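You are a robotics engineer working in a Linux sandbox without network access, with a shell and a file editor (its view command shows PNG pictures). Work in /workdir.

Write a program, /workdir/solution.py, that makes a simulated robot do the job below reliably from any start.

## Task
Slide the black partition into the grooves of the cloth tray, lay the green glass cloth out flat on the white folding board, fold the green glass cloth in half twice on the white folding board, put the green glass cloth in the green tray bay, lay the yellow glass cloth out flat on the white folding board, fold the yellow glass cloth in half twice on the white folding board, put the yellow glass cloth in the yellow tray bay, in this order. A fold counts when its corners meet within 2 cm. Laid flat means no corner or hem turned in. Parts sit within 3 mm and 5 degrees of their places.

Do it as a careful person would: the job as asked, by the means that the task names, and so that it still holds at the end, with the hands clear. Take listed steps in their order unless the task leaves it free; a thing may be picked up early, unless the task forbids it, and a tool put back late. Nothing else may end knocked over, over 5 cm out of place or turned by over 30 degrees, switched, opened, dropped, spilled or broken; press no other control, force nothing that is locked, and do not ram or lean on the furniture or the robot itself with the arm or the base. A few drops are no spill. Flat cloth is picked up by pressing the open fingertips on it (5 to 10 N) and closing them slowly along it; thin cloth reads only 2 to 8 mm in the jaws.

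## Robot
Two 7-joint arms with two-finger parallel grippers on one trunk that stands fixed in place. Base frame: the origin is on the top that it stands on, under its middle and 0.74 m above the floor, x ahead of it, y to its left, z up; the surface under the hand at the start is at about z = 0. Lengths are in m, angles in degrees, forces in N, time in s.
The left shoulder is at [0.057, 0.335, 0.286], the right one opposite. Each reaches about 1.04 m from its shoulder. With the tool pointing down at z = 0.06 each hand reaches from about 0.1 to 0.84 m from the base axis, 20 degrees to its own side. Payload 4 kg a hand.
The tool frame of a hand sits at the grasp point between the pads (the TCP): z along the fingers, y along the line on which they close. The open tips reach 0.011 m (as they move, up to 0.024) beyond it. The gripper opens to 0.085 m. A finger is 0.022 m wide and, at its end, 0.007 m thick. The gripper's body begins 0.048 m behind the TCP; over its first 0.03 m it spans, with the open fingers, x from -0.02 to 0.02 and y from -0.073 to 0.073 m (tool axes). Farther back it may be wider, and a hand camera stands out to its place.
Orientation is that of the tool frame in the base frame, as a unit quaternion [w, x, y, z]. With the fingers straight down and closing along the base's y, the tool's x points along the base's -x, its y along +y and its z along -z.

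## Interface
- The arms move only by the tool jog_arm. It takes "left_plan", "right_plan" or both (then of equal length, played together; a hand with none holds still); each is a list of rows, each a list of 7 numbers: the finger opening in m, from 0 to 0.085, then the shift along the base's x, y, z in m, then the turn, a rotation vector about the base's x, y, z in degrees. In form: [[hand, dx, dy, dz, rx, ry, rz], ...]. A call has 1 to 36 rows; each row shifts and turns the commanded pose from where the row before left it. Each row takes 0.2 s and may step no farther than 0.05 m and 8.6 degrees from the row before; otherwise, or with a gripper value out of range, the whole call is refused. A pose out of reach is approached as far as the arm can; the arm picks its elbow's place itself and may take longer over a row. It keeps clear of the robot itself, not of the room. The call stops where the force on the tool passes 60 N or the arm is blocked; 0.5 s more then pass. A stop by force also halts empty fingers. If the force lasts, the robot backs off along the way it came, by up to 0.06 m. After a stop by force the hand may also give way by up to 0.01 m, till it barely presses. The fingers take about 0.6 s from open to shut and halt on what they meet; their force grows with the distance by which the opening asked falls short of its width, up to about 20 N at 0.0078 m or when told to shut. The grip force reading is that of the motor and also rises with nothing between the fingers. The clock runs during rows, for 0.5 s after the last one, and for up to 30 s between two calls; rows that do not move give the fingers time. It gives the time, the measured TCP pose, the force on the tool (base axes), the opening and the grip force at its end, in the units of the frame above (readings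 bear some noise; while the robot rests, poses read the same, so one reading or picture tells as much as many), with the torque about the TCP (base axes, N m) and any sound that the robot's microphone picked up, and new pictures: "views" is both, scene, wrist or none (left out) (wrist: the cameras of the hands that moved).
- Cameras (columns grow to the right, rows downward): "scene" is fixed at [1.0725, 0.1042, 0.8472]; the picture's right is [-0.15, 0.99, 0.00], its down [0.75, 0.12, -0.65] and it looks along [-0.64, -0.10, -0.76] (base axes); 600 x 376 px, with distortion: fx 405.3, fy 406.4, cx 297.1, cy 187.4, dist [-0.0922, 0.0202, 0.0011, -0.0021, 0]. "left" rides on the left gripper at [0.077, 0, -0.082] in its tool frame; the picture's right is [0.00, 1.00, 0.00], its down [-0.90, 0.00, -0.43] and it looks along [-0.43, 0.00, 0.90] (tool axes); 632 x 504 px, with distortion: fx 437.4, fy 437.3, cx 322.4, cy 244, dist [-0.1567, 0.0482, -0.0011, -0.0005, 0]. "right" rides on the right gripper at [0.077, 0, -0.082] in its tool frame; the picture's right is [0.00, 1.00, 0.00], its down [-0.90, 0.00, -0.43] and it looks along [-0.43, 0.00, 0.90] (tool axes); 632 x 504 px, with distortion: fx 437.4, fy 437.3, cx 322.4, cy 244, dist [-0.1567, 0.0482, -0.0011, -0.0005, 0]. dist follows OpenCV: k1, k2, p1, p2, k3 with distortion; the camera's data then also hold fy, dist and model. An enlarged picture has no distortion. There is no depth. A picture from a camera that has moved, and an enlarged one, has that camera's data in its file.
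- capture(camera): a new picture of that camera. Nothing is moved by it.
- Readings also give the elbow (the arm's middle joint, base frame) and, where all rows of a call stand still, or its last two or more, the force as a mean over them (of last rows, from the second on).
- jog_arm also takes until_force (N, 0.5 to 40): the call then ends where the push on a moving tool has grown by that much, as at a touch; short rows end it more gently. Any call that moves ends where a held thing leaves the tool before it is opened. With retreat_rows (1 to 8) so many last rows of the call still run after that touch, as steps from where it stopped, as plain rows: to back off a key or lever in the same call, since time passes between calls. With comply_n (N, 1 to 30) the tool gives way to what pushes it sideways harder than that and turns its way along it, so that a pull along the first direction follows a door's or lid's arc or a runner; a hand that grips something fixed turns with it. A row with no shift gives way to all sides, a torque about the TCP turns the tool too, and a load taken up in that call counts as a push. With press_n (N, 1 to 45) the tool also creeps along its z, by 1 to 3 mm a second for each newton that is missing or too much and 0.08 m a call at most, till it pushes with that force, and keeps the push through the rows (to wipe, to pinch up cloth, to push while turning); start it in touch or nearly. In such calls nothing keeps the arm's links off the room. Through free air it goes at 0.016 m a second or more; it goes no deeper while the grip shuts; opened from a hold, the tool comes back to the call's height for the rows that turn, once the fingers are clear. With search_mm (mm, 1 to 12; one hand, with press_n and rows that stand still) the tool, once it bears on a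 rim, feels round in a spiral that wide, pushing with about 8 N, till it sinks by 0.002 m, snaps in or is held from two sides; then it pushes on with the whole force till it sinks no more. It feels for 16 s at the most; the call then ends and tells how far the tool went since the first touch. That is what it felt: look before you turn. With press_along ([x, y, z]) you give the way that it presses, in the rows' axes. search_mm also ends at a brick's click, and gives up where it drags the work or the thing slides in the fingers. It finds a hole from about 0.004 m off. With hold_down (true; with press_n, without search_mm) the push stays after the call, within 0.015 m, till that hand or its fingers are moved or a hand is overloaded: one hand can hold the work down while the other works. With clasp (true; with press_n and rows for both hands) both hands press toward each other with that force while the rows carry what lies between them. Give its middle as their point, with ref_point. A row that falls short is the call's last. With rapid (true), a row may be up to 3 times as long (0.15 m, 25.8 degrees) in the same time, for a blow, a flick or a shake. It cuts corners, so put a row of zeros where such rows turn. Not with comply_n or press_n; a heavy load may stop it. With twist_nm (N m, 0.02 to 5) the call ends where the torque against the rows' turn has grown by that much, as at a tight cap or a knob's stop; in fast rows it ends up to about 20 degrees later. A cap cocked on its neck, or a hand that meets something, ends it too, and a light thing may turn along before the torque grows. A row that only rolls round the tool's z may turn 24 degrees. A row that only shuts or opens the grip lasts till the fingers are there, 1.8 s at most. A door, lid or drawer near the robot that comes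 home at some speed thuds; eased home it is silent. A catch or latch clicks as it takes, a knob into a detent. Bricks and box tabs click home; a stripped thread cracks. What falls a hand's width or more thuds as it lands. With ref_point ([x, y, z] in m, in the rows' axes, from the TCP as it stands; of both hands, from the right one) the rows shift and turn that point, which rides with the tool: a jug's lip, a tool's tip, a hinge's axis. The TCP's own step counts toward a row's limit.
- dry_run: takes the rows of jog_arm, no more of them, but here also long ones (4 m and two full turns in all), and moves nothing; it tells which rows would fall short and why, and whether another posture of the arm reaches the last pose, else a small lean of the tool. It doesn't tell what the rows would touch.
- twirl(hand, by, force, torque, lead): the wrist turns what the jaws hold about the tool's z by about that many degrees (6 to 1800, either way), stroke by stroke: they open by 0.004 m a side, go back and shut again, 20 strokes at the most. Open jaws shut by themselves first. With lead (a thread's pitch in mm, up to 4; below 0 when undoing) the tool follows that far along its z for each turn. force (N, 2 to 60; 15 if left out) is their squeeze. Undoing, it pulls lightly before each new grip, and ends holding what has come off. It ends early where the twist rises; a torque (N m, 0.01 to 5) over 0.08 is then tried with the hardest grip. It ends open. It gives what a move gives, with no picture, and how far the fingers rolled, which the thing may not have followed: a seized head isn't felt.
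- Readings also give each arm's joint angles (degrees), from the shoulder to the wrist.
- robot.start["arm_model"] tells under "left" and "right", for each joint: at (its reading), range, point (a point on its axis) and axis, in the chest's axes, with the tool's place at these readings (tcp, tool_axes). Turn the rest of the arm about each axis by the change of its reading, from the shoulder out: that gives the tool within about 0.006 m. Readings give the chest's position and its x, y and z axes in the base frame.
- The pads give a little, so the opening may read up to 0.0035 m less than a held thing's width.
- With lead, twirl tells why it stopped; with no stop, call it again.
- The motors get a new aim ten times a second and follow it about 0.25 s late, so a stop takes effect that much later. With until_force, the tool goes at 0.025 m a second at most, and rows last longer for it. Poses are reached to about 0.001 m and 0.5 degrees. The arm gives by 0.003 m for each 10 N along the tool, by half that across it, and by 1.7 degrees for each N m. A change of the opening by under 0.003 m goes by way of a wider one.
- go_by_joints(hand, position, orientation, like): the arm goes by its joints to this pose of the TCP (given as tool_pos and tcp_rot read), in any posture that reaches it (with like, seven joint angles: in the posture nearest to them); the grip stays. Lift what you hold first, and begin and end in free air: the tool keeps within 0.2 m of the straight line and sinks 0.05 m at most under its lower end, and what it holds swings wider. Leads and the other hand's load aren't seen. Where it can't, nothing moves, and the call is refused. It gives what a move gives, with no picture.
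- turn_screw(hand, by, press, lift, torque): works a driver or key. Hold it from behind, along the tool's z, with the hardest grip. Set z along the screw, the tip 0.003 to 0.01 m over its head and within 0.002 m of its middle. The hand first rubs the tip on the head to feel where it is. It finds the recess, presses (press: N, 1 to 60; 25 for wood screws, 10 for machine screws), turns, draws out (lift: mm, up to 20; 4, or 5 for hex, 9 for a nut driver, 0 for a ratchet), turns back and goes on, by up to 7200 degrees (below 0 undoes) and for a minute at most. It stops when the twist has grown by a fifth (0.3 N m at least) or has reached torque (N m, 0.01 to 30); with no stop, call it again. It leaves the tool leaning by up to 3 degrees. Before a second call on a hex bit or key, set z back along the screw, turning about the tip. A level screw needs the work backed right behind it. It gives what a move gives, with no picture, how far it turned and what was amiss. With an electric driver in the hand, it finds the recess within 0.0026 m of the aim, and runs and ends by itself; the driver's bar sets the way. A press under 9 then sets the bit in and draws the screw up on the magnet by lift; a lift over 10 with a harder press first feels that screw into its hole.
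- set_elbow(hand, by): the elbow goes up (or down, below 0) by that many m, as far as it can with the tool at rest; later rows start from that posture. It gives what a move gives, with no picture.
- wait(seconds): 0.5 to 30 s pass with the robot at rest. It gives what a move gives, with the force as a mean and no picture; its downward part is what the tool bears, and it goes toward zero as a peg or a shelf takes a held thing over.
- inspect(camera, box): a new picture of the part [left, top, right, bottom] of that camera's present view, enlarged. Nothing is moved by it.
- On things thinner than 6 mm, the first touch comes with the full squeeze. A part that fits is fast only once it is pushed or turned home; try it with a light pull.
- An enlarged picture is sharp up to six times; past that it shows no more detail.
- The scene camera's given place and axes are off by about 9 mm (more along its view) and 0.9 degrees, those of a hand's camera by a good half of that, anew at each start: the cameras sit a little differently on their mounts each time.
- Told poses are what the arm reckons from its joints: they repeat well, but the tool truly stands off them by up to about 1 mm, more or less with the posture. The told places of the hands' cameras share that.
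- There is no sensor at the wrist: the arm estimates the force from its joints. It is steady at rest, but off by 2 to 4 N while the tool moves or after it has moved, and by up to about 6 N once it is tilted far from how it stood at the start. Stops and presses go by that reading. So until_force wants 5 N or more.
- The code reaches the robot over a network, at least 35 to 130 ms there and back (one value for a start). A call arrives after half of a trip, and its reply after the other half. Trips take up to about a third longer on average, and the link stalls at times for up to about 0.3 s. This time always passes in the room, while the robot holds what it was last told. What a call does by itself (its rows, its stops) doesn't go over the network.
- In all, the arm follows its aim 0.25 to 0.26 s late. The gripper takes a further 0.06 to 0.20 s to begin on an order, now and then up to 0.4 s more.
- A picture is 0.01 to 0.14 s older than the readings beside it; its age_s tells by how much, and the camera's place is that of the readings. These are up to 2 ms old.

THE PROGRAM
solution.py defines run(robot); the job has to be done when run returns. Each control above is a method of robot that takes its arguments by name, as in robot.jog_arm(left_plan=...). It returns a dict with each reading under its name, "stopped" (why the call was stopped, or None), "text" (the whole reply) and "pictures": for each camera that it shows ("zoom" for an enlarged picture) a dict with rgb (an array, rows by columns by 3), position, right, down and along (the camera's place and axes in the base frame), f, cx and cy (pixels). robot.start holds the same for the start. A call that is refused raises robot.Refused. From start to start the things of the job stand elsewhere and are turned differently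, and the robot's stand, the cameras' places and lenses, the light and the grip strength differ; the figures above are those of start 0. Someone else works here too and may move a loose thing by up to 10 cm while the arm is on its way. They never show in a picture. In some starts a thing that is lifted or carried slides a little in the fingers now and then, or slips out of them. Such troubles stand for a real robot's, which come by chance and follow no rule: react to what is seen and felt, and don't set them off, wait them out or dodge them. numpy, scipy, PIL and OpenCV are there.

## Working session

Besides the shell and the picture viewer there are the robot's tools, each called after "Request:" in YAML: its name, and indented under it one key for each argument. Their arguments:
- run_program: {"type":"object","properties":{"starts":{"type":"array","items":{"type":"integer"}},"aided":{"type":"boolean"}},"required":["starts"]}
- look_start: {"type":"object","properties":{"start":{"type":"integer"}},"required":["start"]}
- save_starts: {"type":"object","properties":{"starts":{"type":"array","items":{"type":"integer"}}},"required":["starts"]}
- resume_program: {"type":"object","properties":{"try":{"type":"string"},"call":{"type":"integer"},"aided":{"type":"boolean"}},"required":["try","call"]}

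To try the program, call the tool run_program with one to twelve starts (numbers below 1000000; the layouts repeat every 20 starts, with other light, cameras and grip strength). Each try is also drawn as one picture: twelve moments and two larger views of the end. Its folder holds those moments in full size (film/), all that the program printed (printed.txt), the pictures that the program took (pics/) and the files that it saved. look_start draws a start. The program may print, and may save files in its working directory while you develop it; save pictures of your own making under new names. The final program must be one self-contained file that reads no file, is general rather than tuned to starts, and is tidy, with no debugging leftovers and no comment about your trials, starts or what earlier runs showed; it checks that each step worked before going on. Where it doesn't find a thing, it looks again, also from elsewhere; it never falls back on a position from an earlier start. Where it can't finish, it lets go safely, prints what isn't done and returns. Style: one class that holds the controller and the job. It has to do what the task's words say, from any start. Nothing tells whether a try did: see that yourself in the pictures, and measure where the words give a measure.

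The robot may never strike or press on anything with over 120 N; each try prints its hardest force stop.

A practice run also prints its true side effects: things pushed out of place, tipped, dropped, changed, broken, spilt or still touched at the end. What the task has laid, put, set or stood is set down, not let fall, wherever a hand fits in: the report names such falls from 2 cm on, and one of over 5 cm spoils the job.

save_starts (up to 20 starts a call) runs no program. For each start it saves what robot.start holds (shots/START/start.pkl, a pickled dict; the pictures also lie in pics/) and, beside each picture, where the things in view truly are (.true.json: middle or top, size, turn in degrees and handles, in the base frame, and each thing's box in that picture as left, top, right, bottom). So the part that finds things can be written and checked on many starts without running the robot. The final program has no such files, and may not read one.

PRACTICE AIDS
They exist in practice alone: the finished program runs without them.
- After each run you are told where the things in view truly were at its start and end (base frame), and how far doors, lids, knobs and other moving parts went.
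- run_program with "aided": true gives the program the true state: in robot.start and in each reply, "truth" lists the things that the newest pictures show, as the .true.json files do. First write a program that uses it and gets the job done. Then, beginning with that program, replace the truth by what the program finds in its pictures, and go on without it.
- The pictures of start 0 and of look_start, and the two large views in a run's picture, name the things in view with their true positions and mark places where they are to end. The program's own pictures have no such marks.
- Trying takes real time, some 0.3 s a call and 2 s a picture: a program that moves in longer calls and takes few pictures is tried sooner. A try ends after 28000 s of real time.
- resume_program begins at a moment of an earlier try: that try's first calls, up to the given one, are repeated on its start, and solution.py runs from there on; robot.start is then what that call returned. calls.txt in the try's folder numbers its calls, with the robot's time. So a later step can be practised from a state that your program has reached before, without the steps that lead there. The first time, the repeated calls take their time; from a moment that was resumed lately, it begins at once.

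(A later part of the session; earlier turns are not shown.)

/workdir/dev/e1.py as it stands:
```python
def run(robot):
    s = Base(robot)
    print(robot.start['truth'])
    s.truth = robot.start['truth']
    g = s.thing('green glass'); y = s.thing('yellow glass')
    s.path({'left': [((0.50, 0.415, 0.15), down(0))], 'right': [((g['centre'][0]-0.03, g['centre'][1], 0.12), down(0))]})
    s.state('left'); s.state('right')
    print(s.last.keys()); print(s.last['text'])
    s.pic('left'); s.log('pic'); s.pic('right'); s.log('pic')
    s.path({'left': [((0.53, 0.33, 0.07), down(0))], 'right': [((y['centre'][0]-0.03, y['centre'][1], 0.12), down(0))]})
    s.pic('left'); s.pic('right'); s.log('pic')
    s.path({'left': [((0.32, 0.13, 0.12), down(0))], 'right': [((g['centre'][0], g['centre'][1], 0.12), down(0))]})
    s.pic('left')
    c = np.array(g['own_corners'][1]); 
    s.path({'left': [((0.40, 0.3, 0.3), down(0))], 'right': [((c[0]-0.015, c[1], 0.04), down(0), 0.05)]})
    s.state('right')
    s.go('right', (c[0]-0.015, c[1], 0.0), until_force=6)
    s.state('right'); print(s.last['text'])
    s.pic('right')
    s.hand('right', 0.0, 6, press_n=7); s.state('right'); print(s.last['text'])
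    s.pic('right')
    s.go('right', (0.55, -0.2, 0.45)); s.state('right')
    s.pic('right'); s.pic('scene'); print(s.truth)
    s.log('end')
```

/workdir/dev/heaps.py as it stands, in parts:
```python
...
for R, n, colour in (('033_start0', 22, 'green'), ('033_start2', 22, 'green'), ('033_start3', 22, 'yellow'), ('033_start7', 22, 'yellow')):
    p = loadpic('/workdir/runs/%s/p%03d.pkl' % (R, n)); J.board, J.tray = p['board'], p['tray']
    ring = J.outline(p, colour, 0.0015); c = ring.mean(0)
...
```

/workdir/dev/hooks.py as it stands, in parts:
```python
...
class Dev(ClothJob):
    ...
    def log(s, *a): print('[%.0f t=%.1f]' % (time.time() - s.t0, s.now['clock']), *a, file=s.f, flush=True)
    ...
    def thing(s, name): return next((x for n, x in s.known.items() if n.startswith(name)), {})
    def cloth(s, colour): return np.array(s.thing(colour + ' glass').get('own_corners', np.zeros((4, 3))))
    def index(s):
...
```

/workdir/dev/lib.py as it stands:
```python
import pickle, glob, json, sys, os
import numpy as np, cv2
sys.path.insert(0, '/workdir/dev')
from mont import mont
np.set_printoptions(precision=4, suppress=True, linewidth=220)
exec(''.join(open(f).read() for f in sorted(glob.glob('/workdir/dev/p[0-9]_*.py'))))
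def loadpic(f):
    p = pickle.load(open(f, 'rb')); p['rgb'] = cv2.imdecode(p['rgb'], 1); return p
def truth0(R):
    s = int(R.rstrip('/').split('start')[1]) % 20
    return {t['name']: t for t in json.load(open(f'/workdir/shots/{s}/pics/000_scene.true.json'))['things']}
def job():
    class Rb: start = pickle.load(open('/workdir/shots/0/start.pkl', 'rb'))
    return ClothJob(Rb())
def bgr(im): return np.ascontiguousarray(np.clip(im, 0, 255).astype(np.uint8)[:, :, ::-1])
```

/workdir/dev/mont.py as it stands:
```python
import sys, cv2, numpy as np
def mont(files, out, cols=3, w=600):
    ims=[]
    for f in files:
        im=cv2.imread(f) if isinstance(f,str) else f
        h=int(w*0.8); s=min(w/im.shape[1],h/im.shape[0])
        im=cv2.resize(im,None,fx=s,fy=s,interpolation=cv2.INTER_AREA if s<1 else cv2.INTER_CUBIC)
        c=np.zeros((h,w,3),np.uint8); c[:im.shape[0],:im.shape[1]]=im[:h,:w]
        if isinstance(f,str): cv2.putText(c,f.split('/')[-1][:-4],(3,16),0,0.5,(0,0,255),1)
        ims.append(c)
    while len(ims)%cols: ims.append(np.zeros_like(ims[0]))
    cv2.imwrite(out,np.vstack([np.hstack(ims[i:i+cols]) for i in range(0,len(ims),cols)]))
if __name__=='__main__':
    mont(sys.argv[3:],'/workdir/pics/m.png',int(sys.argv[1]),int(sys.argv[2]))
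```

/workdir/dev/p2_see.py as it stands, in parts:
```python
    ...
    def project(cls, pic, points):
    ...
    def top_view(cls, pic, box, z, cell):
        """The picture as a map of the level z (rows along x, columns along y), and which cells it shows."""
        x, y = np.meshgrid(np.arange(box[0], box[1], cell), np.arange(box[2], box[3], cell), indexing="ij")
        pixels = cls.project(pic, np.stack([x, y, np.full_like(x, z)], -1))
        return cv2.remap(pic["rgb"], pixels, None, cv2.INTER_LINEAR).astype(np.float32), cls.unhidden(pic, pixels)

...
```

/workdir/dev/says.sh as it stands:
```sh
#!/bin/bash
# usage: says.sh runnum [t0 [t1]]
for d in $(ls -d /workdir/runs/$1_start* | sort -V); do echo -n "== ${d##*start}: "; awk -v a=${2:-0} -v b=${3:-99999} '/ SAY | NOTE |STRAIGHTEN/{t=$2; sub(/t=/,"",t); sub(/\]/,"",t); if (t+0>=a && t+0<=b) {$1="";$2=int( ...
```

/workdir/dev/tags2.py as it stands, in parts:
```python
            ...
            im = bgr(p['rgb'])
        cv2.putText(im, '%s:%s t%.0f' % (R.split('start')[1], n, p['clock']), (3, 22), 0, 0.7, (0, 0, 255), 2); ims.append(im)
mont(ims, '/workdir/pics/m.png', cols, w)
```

View /workdir/pics/m.png

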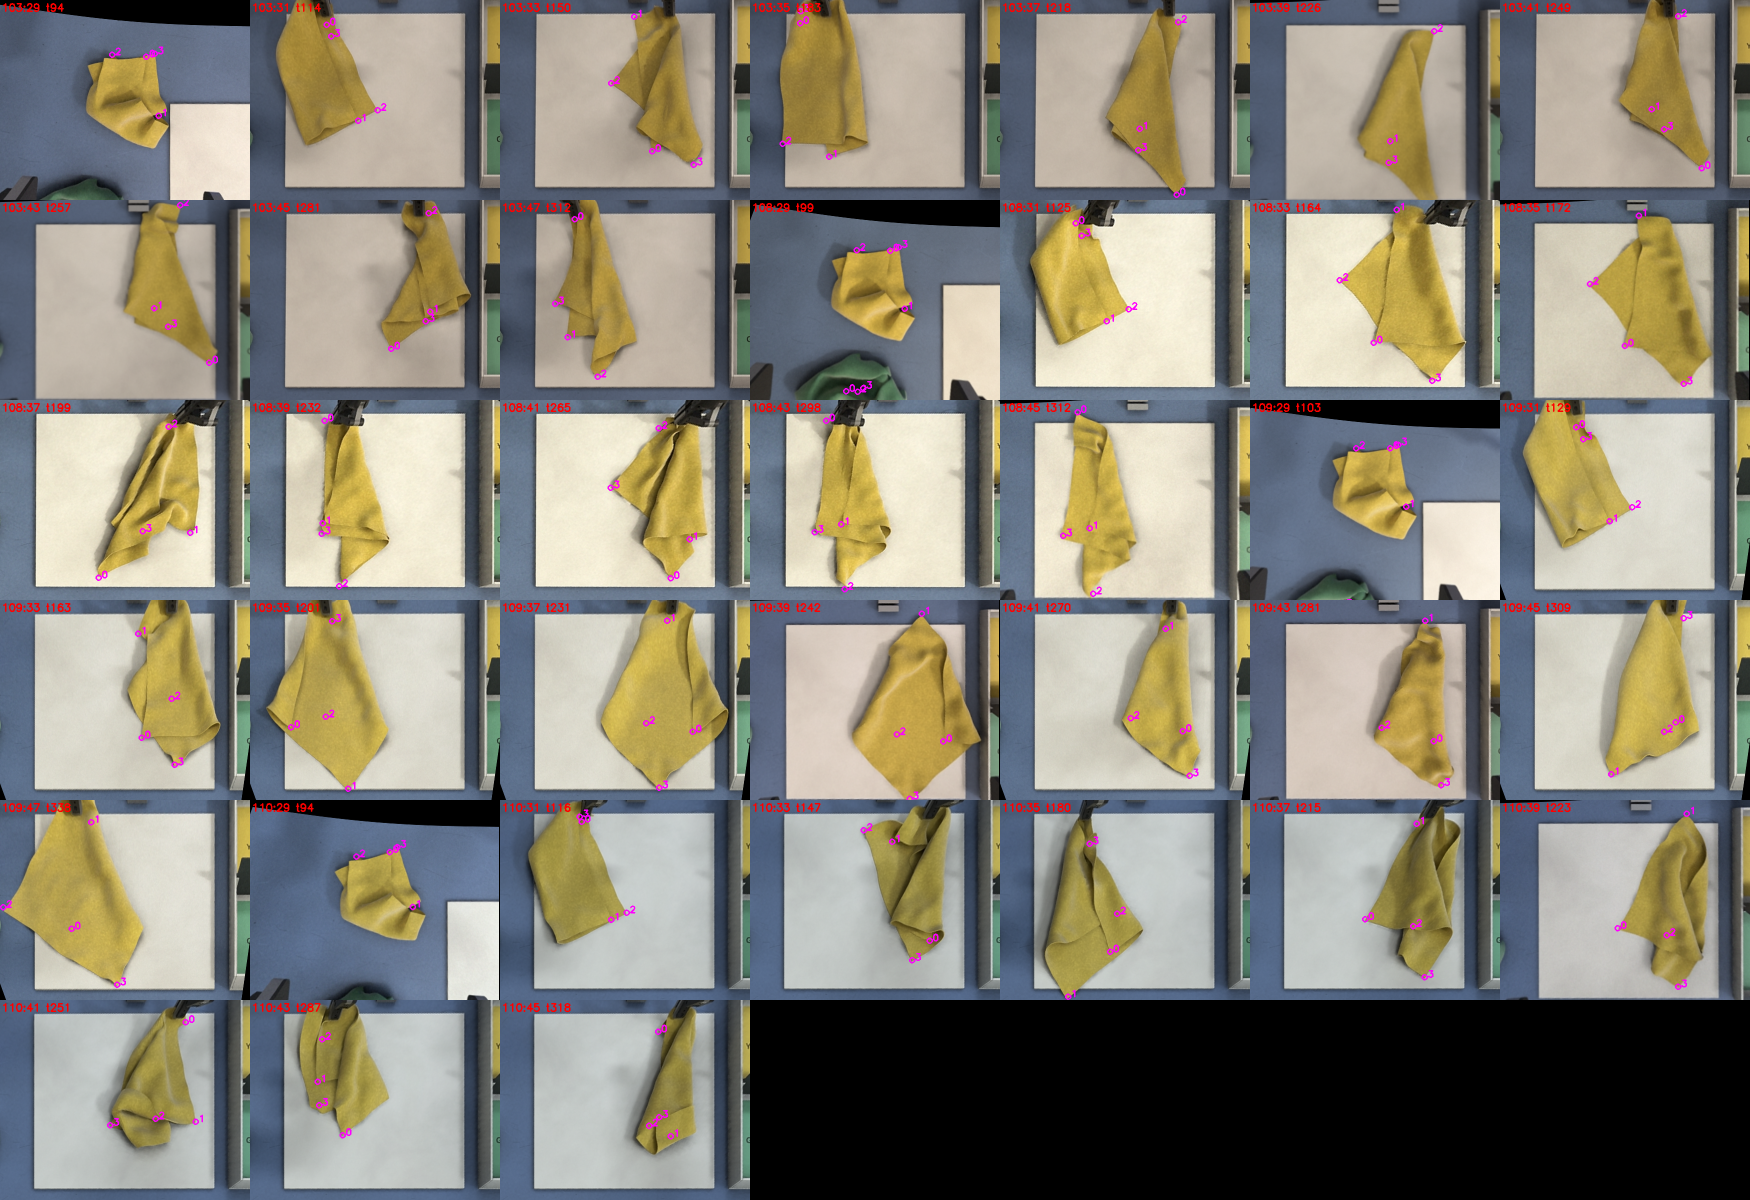

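```bash
cd /workdir/dev; cat > t.py <<'E'
from lib import *
J = job(); ims = []
for R, n in (('035_start108', 29), ('035_start108', 30), ('035_start103', 29), ('035_start103', 30)):
    p = loadpic('/workdir/runs/%s/p%03d.pkl' % (R, n))
    t = [t for t in p['truth'] if 'yellow glass' in t['name']][0]
    if n == 29:
        c = t['centre']; box = (c[0] - 0.13, c[0] + 0.13, c[1] - 0.14, c[1] + 0.14)
        im = bgr(J.top_view(p, box, 0.008, 0.00035)[0]); px = lambda q: (int((q[1] - box[2]) / 0.00035), int((q[0] - box[0]) / 0.00035))
    else:
        im = bgr(p['rgb']); px = lambda q: tuple(int(v) for v in J.project(p, q))
    for k, q in enumerate(t['own_corners']): cv2.circle(im, px(q), 4, (255, 0, 255), 1); cv2.putText(im, str(k), (px(q)[0] + 6, px(q)[1]), 0, 0.7, (255, 0, 255), 2)
    ims.append(im)
mont(ims, '/workdir/pics/m.png', 2, 800)
E
python3 t.py
```

```text
(no output)
```

View /workdir/pics/m.png

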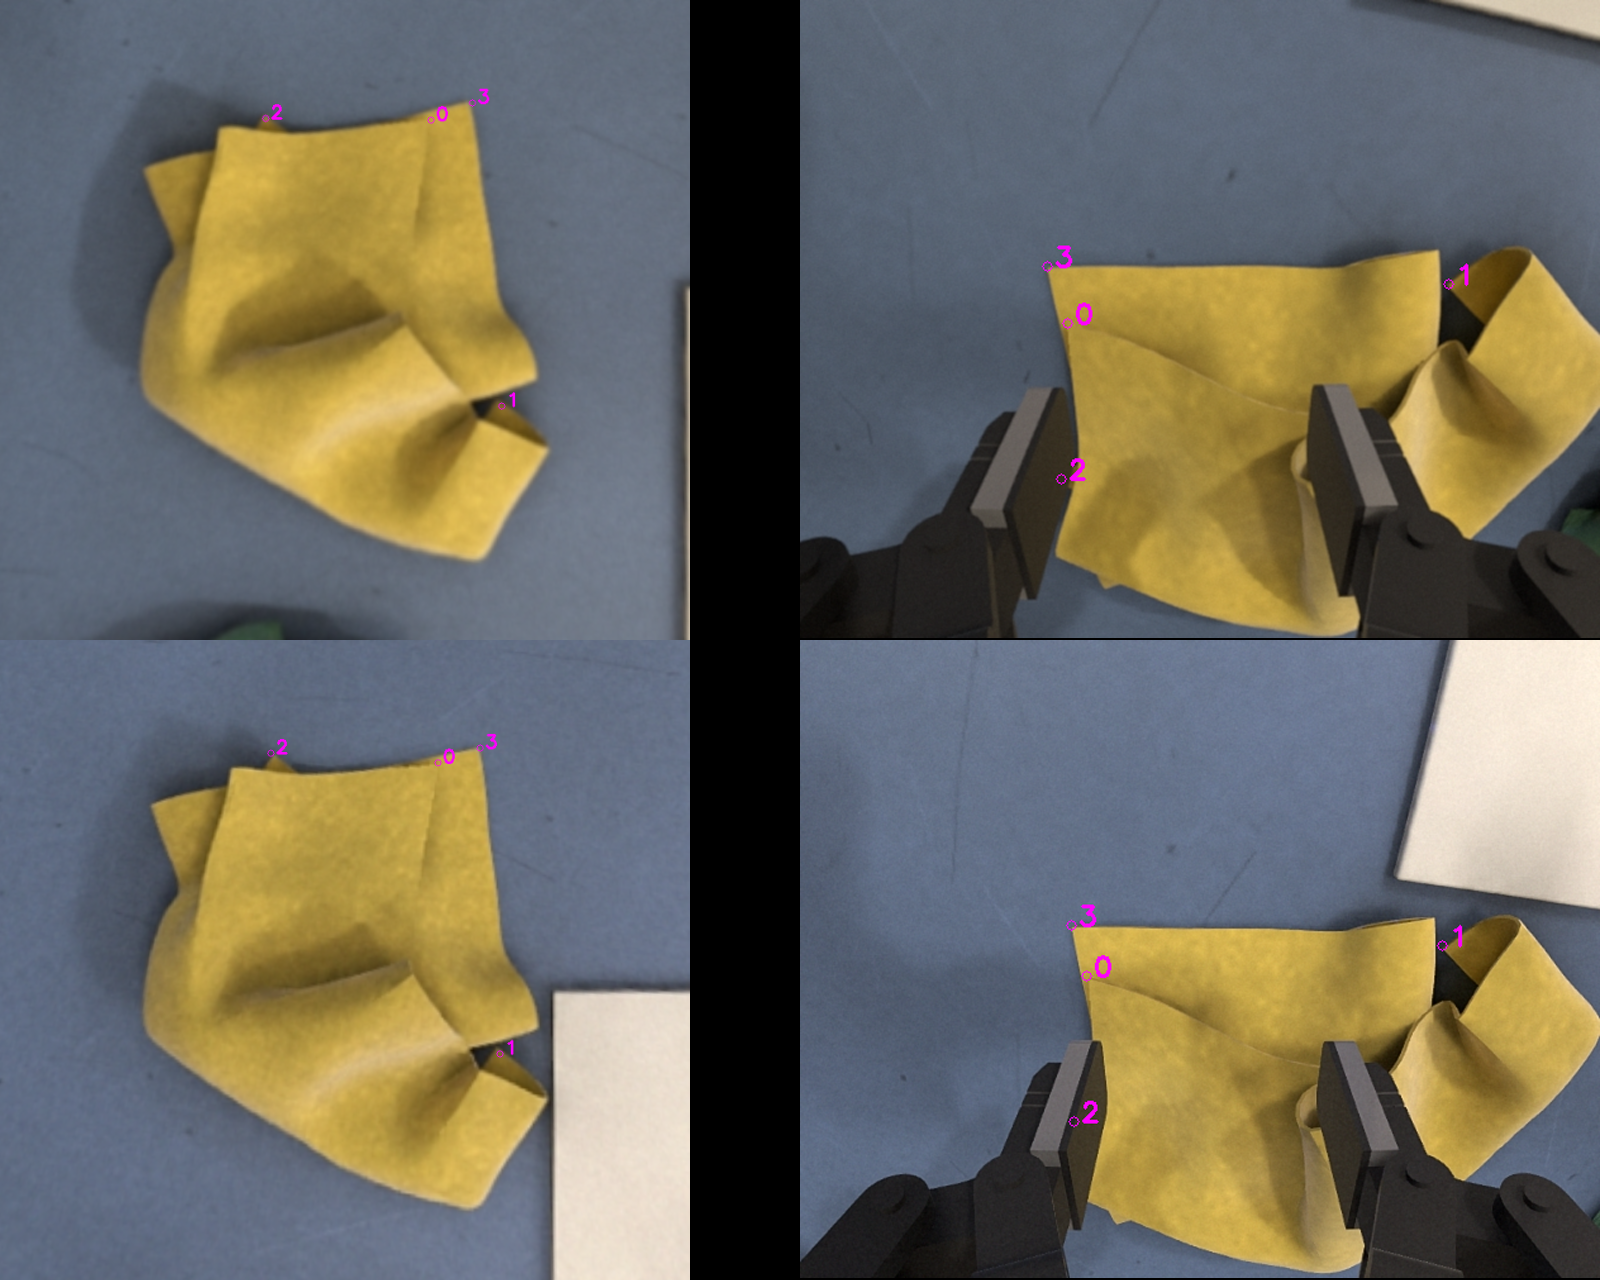

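```bash
cd /workdir/dev; python3 tags2.py 7 250 look 90 390 035_start107 035_start101 035_start105 035_start111
```

```text
(no output)
```

View /workdir/pics/m.png

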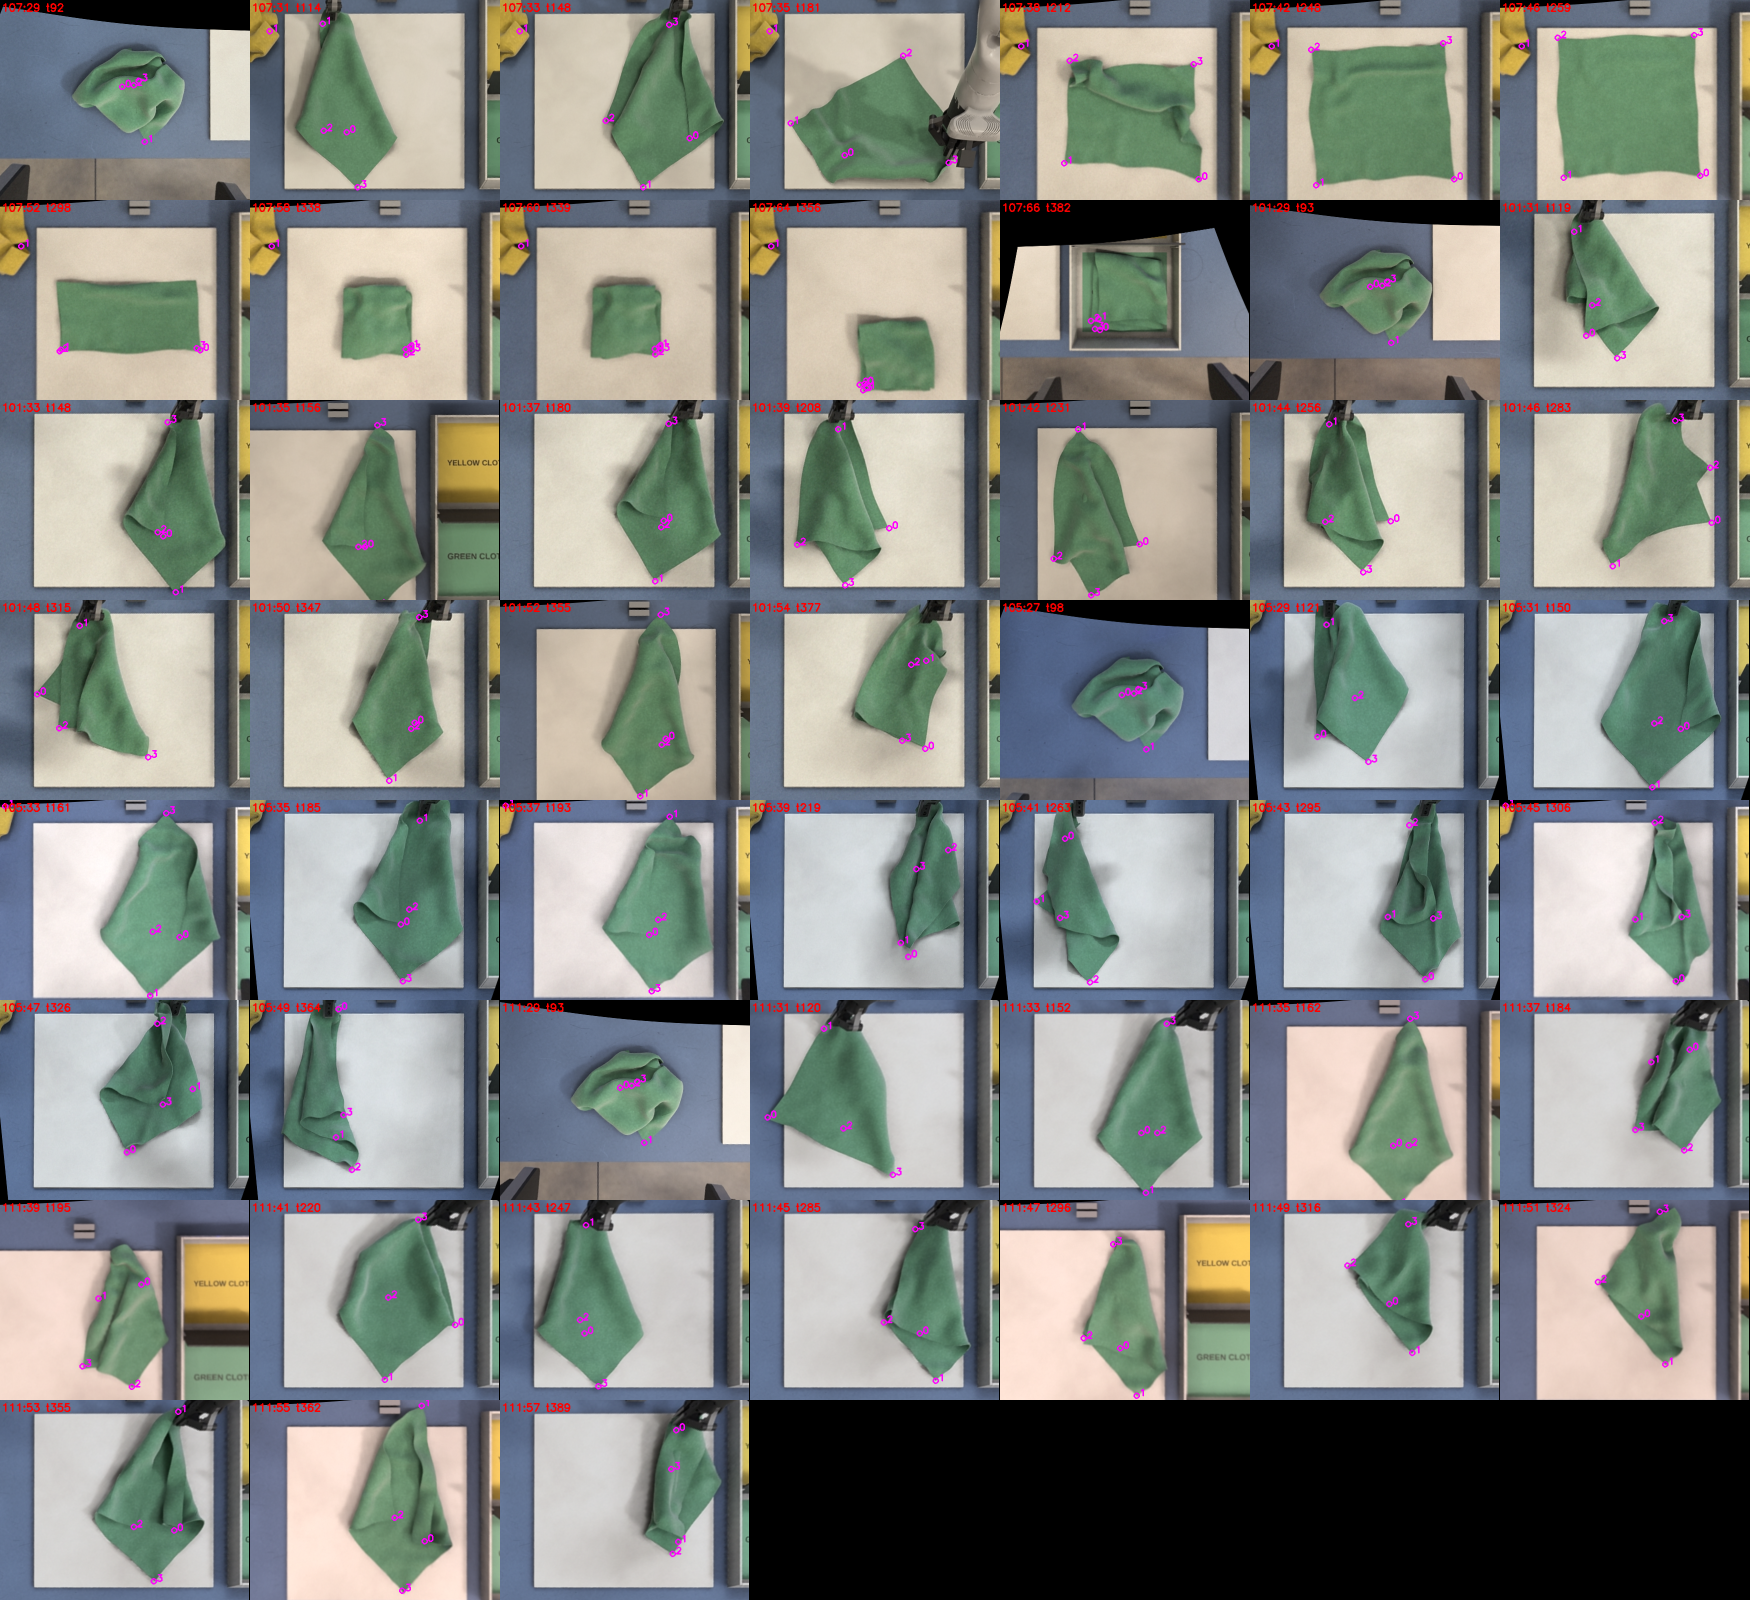

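```bash
cd /workdir/runs; for r in 026 027 028 029 030 031 032 033; do echo -n "$r: "; cat ${r}_start*/log.txt | grep " TAG " | awk '{print $4}' | sort | uniq -c | tr '\n' ' '; echo; done; cd ../dev; ./says.sh 033 | cut -c1-900
```

```text
026:       3 look       6 rel 
027:       1 look 
028:       1 look       5 rel 
029:       1 look       5 rel 
030:       3 look       9 rel 
031:       1 look       8 rel 
032:      16 rel 
033:     444 hover       4 hung     594 look      13 ridge       4 spine 
== 0:  388 NOTE ['stopped in row 13 (right hand): the held thing left the tool']; 450 NOTE ['right : row 15 (row 15: the arm would meet the other arm; short by 0.005 m and 4.0 degrees)']; 505 NOTE ['right : row 11 (row 11: the arm would meet the other arm; short by 0.032 m and 4.0 degrees)']; 899 NOTE ['right : row 6 (row 6: the arm would meet the other arm; short by 0.004 m and 0.0 degrees)']; 903 NOTE ['right : row 3 (row 3: the arm would meet the other arm; short by 0.022 m and 1.0 degrees)']; 909 NOTE ['right : row 1 (row 1: the arm would meet the other arm; short by 0.005 m and 0.0 degrees)']; 910 NOTE ['right : row 1 (row 1: the arm would meet the other arm; short by 0.045 m and 0.0 degrees)']; 1062 NOTE ['right : row 8 (row 8: the arm would meet the other arm; short by 0.053 m and 4.0 degrees)']; 1062 NOTE ['right : row 1 (row 1: the arm would meet the other arm; short by 0.025 m 
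== 1:  192 NOTE ['right : row 16 (row 16: the arm would meet the other arm; short by 0.011 m and 11.0 degrees)']; 194 NOTE ['right : row 1 (row 1: the arm would meet the other arm; short by 0.033 m and 15.0 degrees)']; 195 NOTE ['right : row 1 (row 1: the arm would meet the other arm; short by 0.025 m and 7.0 degrees)']; 199 NOTE ['right : row 1 (row 1: the arm would meet the other arm; short by 0.005 m and 0.0 degrees)']; 234 NOTE ['right : row 9 (row 9: the arm would meet the other arm; short by 0.029 m and 4.0 degrees)']; 298 NOTE ['right : row 6 (row 6: the arm would meet the other arm; short by 0.029 m and 6.0 degrees)']; 302 NOTE ['right : row 1 (row 1: the arm would meet the other arm; short by 0.011 m and 7.0 degrees)']; 303 NOTE ['right : row 1 (row 1: the arm would meet the other arm; short by 0.015 m and 6.0 degrees)']; 304 NOTE ["right : row 1 (row 1: the arm would meet the r
== 2:  366 NOTE ['stopped in row 18 (right hand): the held thing left the tool'];
== 3:  308 NOTE ['stopped in row 6 (right hand): the held thing left the tool'];
== 4:  65 NOTE ['stopped in row 3 (left hand): the held thing left the tool']; 67 NOTE ['right : row 7 (row 7: the arm would meet the other arm; short by 0.009 m and 2.0 degrees)']; 247 NOTE ['right : row 9 (row 9: the arm would meet the other arm; short by 0.021 m and 6.0 degrees)']; 262 NOTE ['right : row 2 (row 2: the arm would meet the other arm; short by 0.023 m and 1.0 degrees)']; 421 NOTE ['right : row 2 (row 2: the arm would meet the other arm; short by 0.031 m and 2.0 degrees)'];
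== 5:  68 NOTE ['right : row 6 (row 6: the arm would meet the other arm; short by 0.063 m and 10.0 degrees)']; 166 NOTE ['stopped in row 16 (left hand): the held thing left the tool']; 188 NOTE ['right : row 9 (row 9: the arm would meet the other arm; short by 0.018 m and 4.0 degrees)']; 313 NOTE ['right : row 5 (row 5: the arm would meet the other arm; short by 0.058 m and 11.0 degrees)']; 345 NOTE ['right : row 10 (row 10: the arm would meet the other arm; short by 0.009 m and 2.0 degrees)']; 406 NOTE ['right : row 11 (row 11: the arm would meet the other arm; short by 0.025 m and 5.0 degrees)']; 439 NOTE ['stopped in row 12 (left hand): the held thing left the tool']; 499 NOTE ['right : row 11 (row 11: the arm would meet the other arm; short by 0.04 m and 12.0 degrees)']; 511 NOTE ['right : row 11 (row 11: the arm would meet the other arm; short by 0.01 m and 3.0 degrees)']; 692 NOTE 
== 6:  126 NOTE ['right : row 14 (row 14: joint 1 at its end (1 is at the shoulder); short by 0.009 m and 1.0 degrees)'];
== 7:  350 NOTE ['right : row 8 (row 8: the arm would meet the other arm; short by 0.063 m and 5.0 degrees)']; 351 NOTE ['right : row 1 (row 1: the arm would meet the other arm; short by 0.004 m and 0.0 degrees)']; 357 NOTE ['right : row 1 (row 1: the arm would meet the other arm; short by 0.041 m and 0.0 degrees)']; 374 NOTE ['right : row 6 (row 6: the arm would meet the other arm; short by 0.021 m and 2.0 degrees)']; 433 NOTE ['right : row 5 (row 5: the arm would meet the other arm; short by 0.029 m and 7.0 degrees)'];
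== 8:  93 NOTE ['stopped in row 7 (right hand): the held thing left the tool']; 166 NOTE ['right : row 13 (row 13: the arm would meet the other arm; short by 0.021 m and 5.0 degrees)']; 285 NOTE ['right : row 7 (row 7: the arm would meet the other arm; short by 0.04 m and 0.0 degrees)']; 288 NOTE ['right : row 2 (row 2: the arm would meet the other arm; short by 0.012 m and 0.0 degrees)']; 293 NOTE ['right : row 3 (row 3: the arm would meet the other arm; short by 0.007 m and 0.0 degrees)']; 294 NOTE ['right : row 1 (row 1: the arm would meet the other arm; short by 0.048 m and 0.0 degrees)']; 360 NOTE ['right : row 11 (row 11: the arm would meet the other arm; short by 0.024 m and 7.0 degrees)']; 375 NOTE ['right : row 6 (row 6: the arm would meet the other arm; short by 0.01 m and 1.0 degrees)']; 425 NOTE ['right : row 9 (row 9: the arm would meet the other arm; short by 0.012 m and 4.
== 9:  101 NOTE ['stopped in row 2 (right hand): the held thing left the tool']; 261 NOTE ['right : row 15 (row 15: the arm would meet the other arm; short by 0.004 m and 4.0 degrees)']; 281 NOTE ['stopped in row 11 (right hand): the held thing left the tool']; 443 NOTE ['right : row 12 (row 12: the arm would meet the other arm; short by 0.012 m and 2.0 degrees)']; 716 NOTE ['right : row 13 (row 13: the arm would meet the other arm; short by 0.027 m and 5.0 degrees)']; 843 NOTE ['right : row 10 (row 10: the arm would meet the other arm; short by 0.028 m and 9.0 degrees)']; 849 NOTE ['stops so far: 1', 'stopped in row 1 (left hand): the arm was blocked (arm near the other arm)']; 850 NOTE ['stops so far: 1']; 852 NOTE ['stops so far: 1']; 855 NOTE ['right : row 2 (row 2: the arm would meet the other arm; short by 0.023 m and 2.0 degrees)', 'stops so far: 1']; 857 NOTE ['stops so far: 1'];
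== 10: 
== 11:  65 NOTE ['stopped in row 4 (left hand): the held thing left the tool']; 477 NOTE ['right : row 11 (row 11: the arm would meet the other arm; short by 0.02 m and 3.0 degrees)']; 575 NOTE ['left : row 9 (row 9: the arm would meet the other arm; short by 0.009 m and 0.0 degrees)']; 576 NOTE ['left : row 1 (row 1: the arm would meet the other arm; short by 0.021 m and 0.0 degrees)']; 744 NOTE ['right : row 12 (row 12: the arm would meet the other arm; short by 0.012 m and 2.0 degrees)']; 969 NOTE ['right : row 15 (row 15: the arm would meet the other arm; short by 0.012 m and 11.0 degrees)']; 971 NOTE ['right : row 1 (row 1: the arm would meet the other arm; short by 0.033 m and 11.0 degrees)']; 972 NOTE ['right : row 1 (row 1: the arm would meet the other arm; short by 0.025 m and 5.0 degrees)']; 973 NOTE ["right : row 1 (row 1: the arm would meet the robot's body; short by 0.0 m an
```

```bash
cd /workdir/runs; grep -v "jog\|pic \|NOTE\|fit\|agreement\|TAG hover" 033_start2/log.txt | cut -c1-200 | sed -n 1,60p; grep -n "def open_out" -A22 ../dev/old033/p6*.py | cut -c1-190
```

```text
[0 t=0.0] variant 2 0.036 {1, -1} 0.14 True -0.15 0.012
[158 t=66.3] hold [-0.0013  0.0014 -0.2298] 0.7653061224489796
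[173 t=72.3] short -0.00019930445822141651 [-0.6 -1.2  6.1] [-0.01, 0.34, 0.09]
[173 t=72.3] slid True
[189 t=80.6] TAG look 22
[190 t=80.6] state 0.34/0.36
[228 t=89.9] pinch False 0.044 [('right', 0.0)]
[228 t=89.9] MISS 0.044 [('right', 0.0)]
[238 t=94.4] TAG look 24
[249 t=99.6] TAG look 25
[249 t=99.6] state 0.34/0.36
[304 t=113.6] pinch True 0.044 [('right', 0.0024)]
[368 t=127.0] TAG look 27
[369 t=127.0] tail right 0.238 [0.036 0.072] 0.74
[454 t=149.2] pinch True 0.044 [('left', 0.0027)]
[506 t=160.3] TAG look 29
[507 t=160.3] tail left 0.323 [0.027 0.027] 0.07
[568 t=182.4] pinch True 0.044 [('right', 0.0027)]
[615 t=193.9] TAG look 31
[615 t=193.9] tail right 0.311 [0.156 0.12 ] 1.0
[667 t=206.4] pinch True 0.052 [('left', 0.0024)]
[732 t=223.6] TAG look 33
[733 t=223.6] apex [-0.0112 -0.0207] 0.9544575117949848 0.23637737794520067 0.9703111672815736
[782 t=237.2] pinch True 0.044 [('left', 0.0024)]
[877 t=257.5] TAG look 35
[878 t=257.5] state 0.99/0.99 [272 270 276 272] [ 4  0  5 12] 13
[927 t=272.4] TAG look 36
[927 t=272.4] state 0.99/1.0 [277 272 272 273] [ 2  0  5 12] 11
[985 t=294.8] TAG look 37
[992 t=297.3] TAG look 38
[992 t=297.3] state 1.00/1.0 [276 272 280 270] [ 0  1  1 15] 4
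[1031 t=314.0] TAG look 39
[1031 t=314.0] state 0.99/1.0 [276 275 278 265] [ 0  1  0 13] 6
[1070 t=331.0] TAG look 40
[1071 t=331.0] state 1.00/1.0 [276 274 279 272] [ 1  1  0 15] 1
[1115 t=346.4] TAG look 41
[1115 t=346.4] state 0.99/1.0 [277 275 279 270] [ 0  0  1 15] 1
[1175 t=362.9] pinch True 0.044 [('left', 0.0032), ('right', 0.0019)]
[1251 t=381.0] TAG look 44
54:    def open_out(self, holder, seen, tail):
55-        """With one corner held and the opposite one trailing, gets hold of a neighbouring corner and lays the cloth out."""
56-        free = OTHER[holder]
57-        leg = int(np.argmax(tail.legs @ self.way(self.board[2])))
58-        along = int(1000 * np.clip(tail.lengths[leg] - 0.04, 0.06, 0.1)) + np.array([-20, 20])
59-        ends = seen.ring[(tail.index + (1, -1)[leg] * along) % len(seen.ring)]
60-        inward = self.way(self.heading(ends[1] - ends[0]) + (90, -90)[leg])
61-        spot = ends.mean(0) + 0.012 * inward, self.pinch_yaw(free, self.unit(ends[1] - ends[0])), np.zeros(2)
62-        if not (self.has_room(free, *spot[:2], 0.052) and self.pinch({free: spot}, 0.052, seen)
63-                and self.lay(-0.15, 0.125, SIDE[holder] * 0.015, 0.26)):
64-            return
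65-        self.put_down([free])
66-        held = self.tips(holder)[:2]
67-        expected = held + 0.235 * self.way(self.board[2] - SIDE[holder] * 152)
68-        seen = self.sight(self.view(free, expected + 0.03 * self.way(self.board[2]), 0.32, SIDE[free] * 5), seen.colour, expected)
69-        for corner in seen.corners if seen else []:
70-            self.log("apex", corner.tip - expected, corner.merit, np.linalg.norm(corner.tip - held), (corner.legs @ self.unit(held - corner.tip)).max())
71-            if corner.merit > 0.2 and np.linalg.norm(corner.tip - expected) < 0.08 and 0.19 < np.linalg.norm(corner.tip - held) < 0.255:
72-                if self.take_corner(free, corner, seen, SIDE[holder] * 55):
73-                    self.lay_by_corners(-1)
74-                return
75-
76-    def unfurl(self, seen, skip):
```

```bash
cd /workdir/dev; cat > t.py <<'E'
from lib import *
J = job(); ims = []
for R in sorted(glob.glob('/workdir/runs/033_start*')):
    L = [l for l in open(R + '/log.txt') if ' TAG look' in l or ' apex ' in l]
    for k, l in enumerate(L):
        if ' apex ' in l and ' TAG' in L[k - 1]:
            nxt = next((x for x in L[k:] if ' TAG' in x), None)
            for x in (L[k - 2], L[k - 1], nxt):
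                if x is None or ' TAG' not in x: ims.append(np.zeros((40, 50, 3), np.uint8)); continue
                p = loadpic(R + '/p%03d.pkl' % int(x.split()[-1])); c = p['board'][:2]
                box = (c[0] - 0.2, c[0] + 0.2, c[1] - 0.25, c[1] + 0.25); im = bgr(J.top_view(p, box, 0.005, 0.001)[0])
                px = lambda q: (int((q[1] - box[2]) * 1000), int((q[0] - box[0]) * 1000))
                for t in p['truth'] or []:
                    for j, q in enumerate(t.get('own_corners', [])): cv2.circle(im, px(q), 5, (255, 0, 255), 2); cv2.putText(im, str(j), (px(q)[0] + 6, px(q)[1]), 0, 0.6, (255, 0, 255), 2)
                cv2.putText(im, '%s t%.0f' % (R.split('start')[1], p['clock']), (3, 22), 0, 0.7, (0, 0, 255), 2); ims.append(im)
print(len(ims)); mont(ims[:48], '/workdir/pics/m.png', 6, 280)
E
python3 t.py
```

```text
132
```

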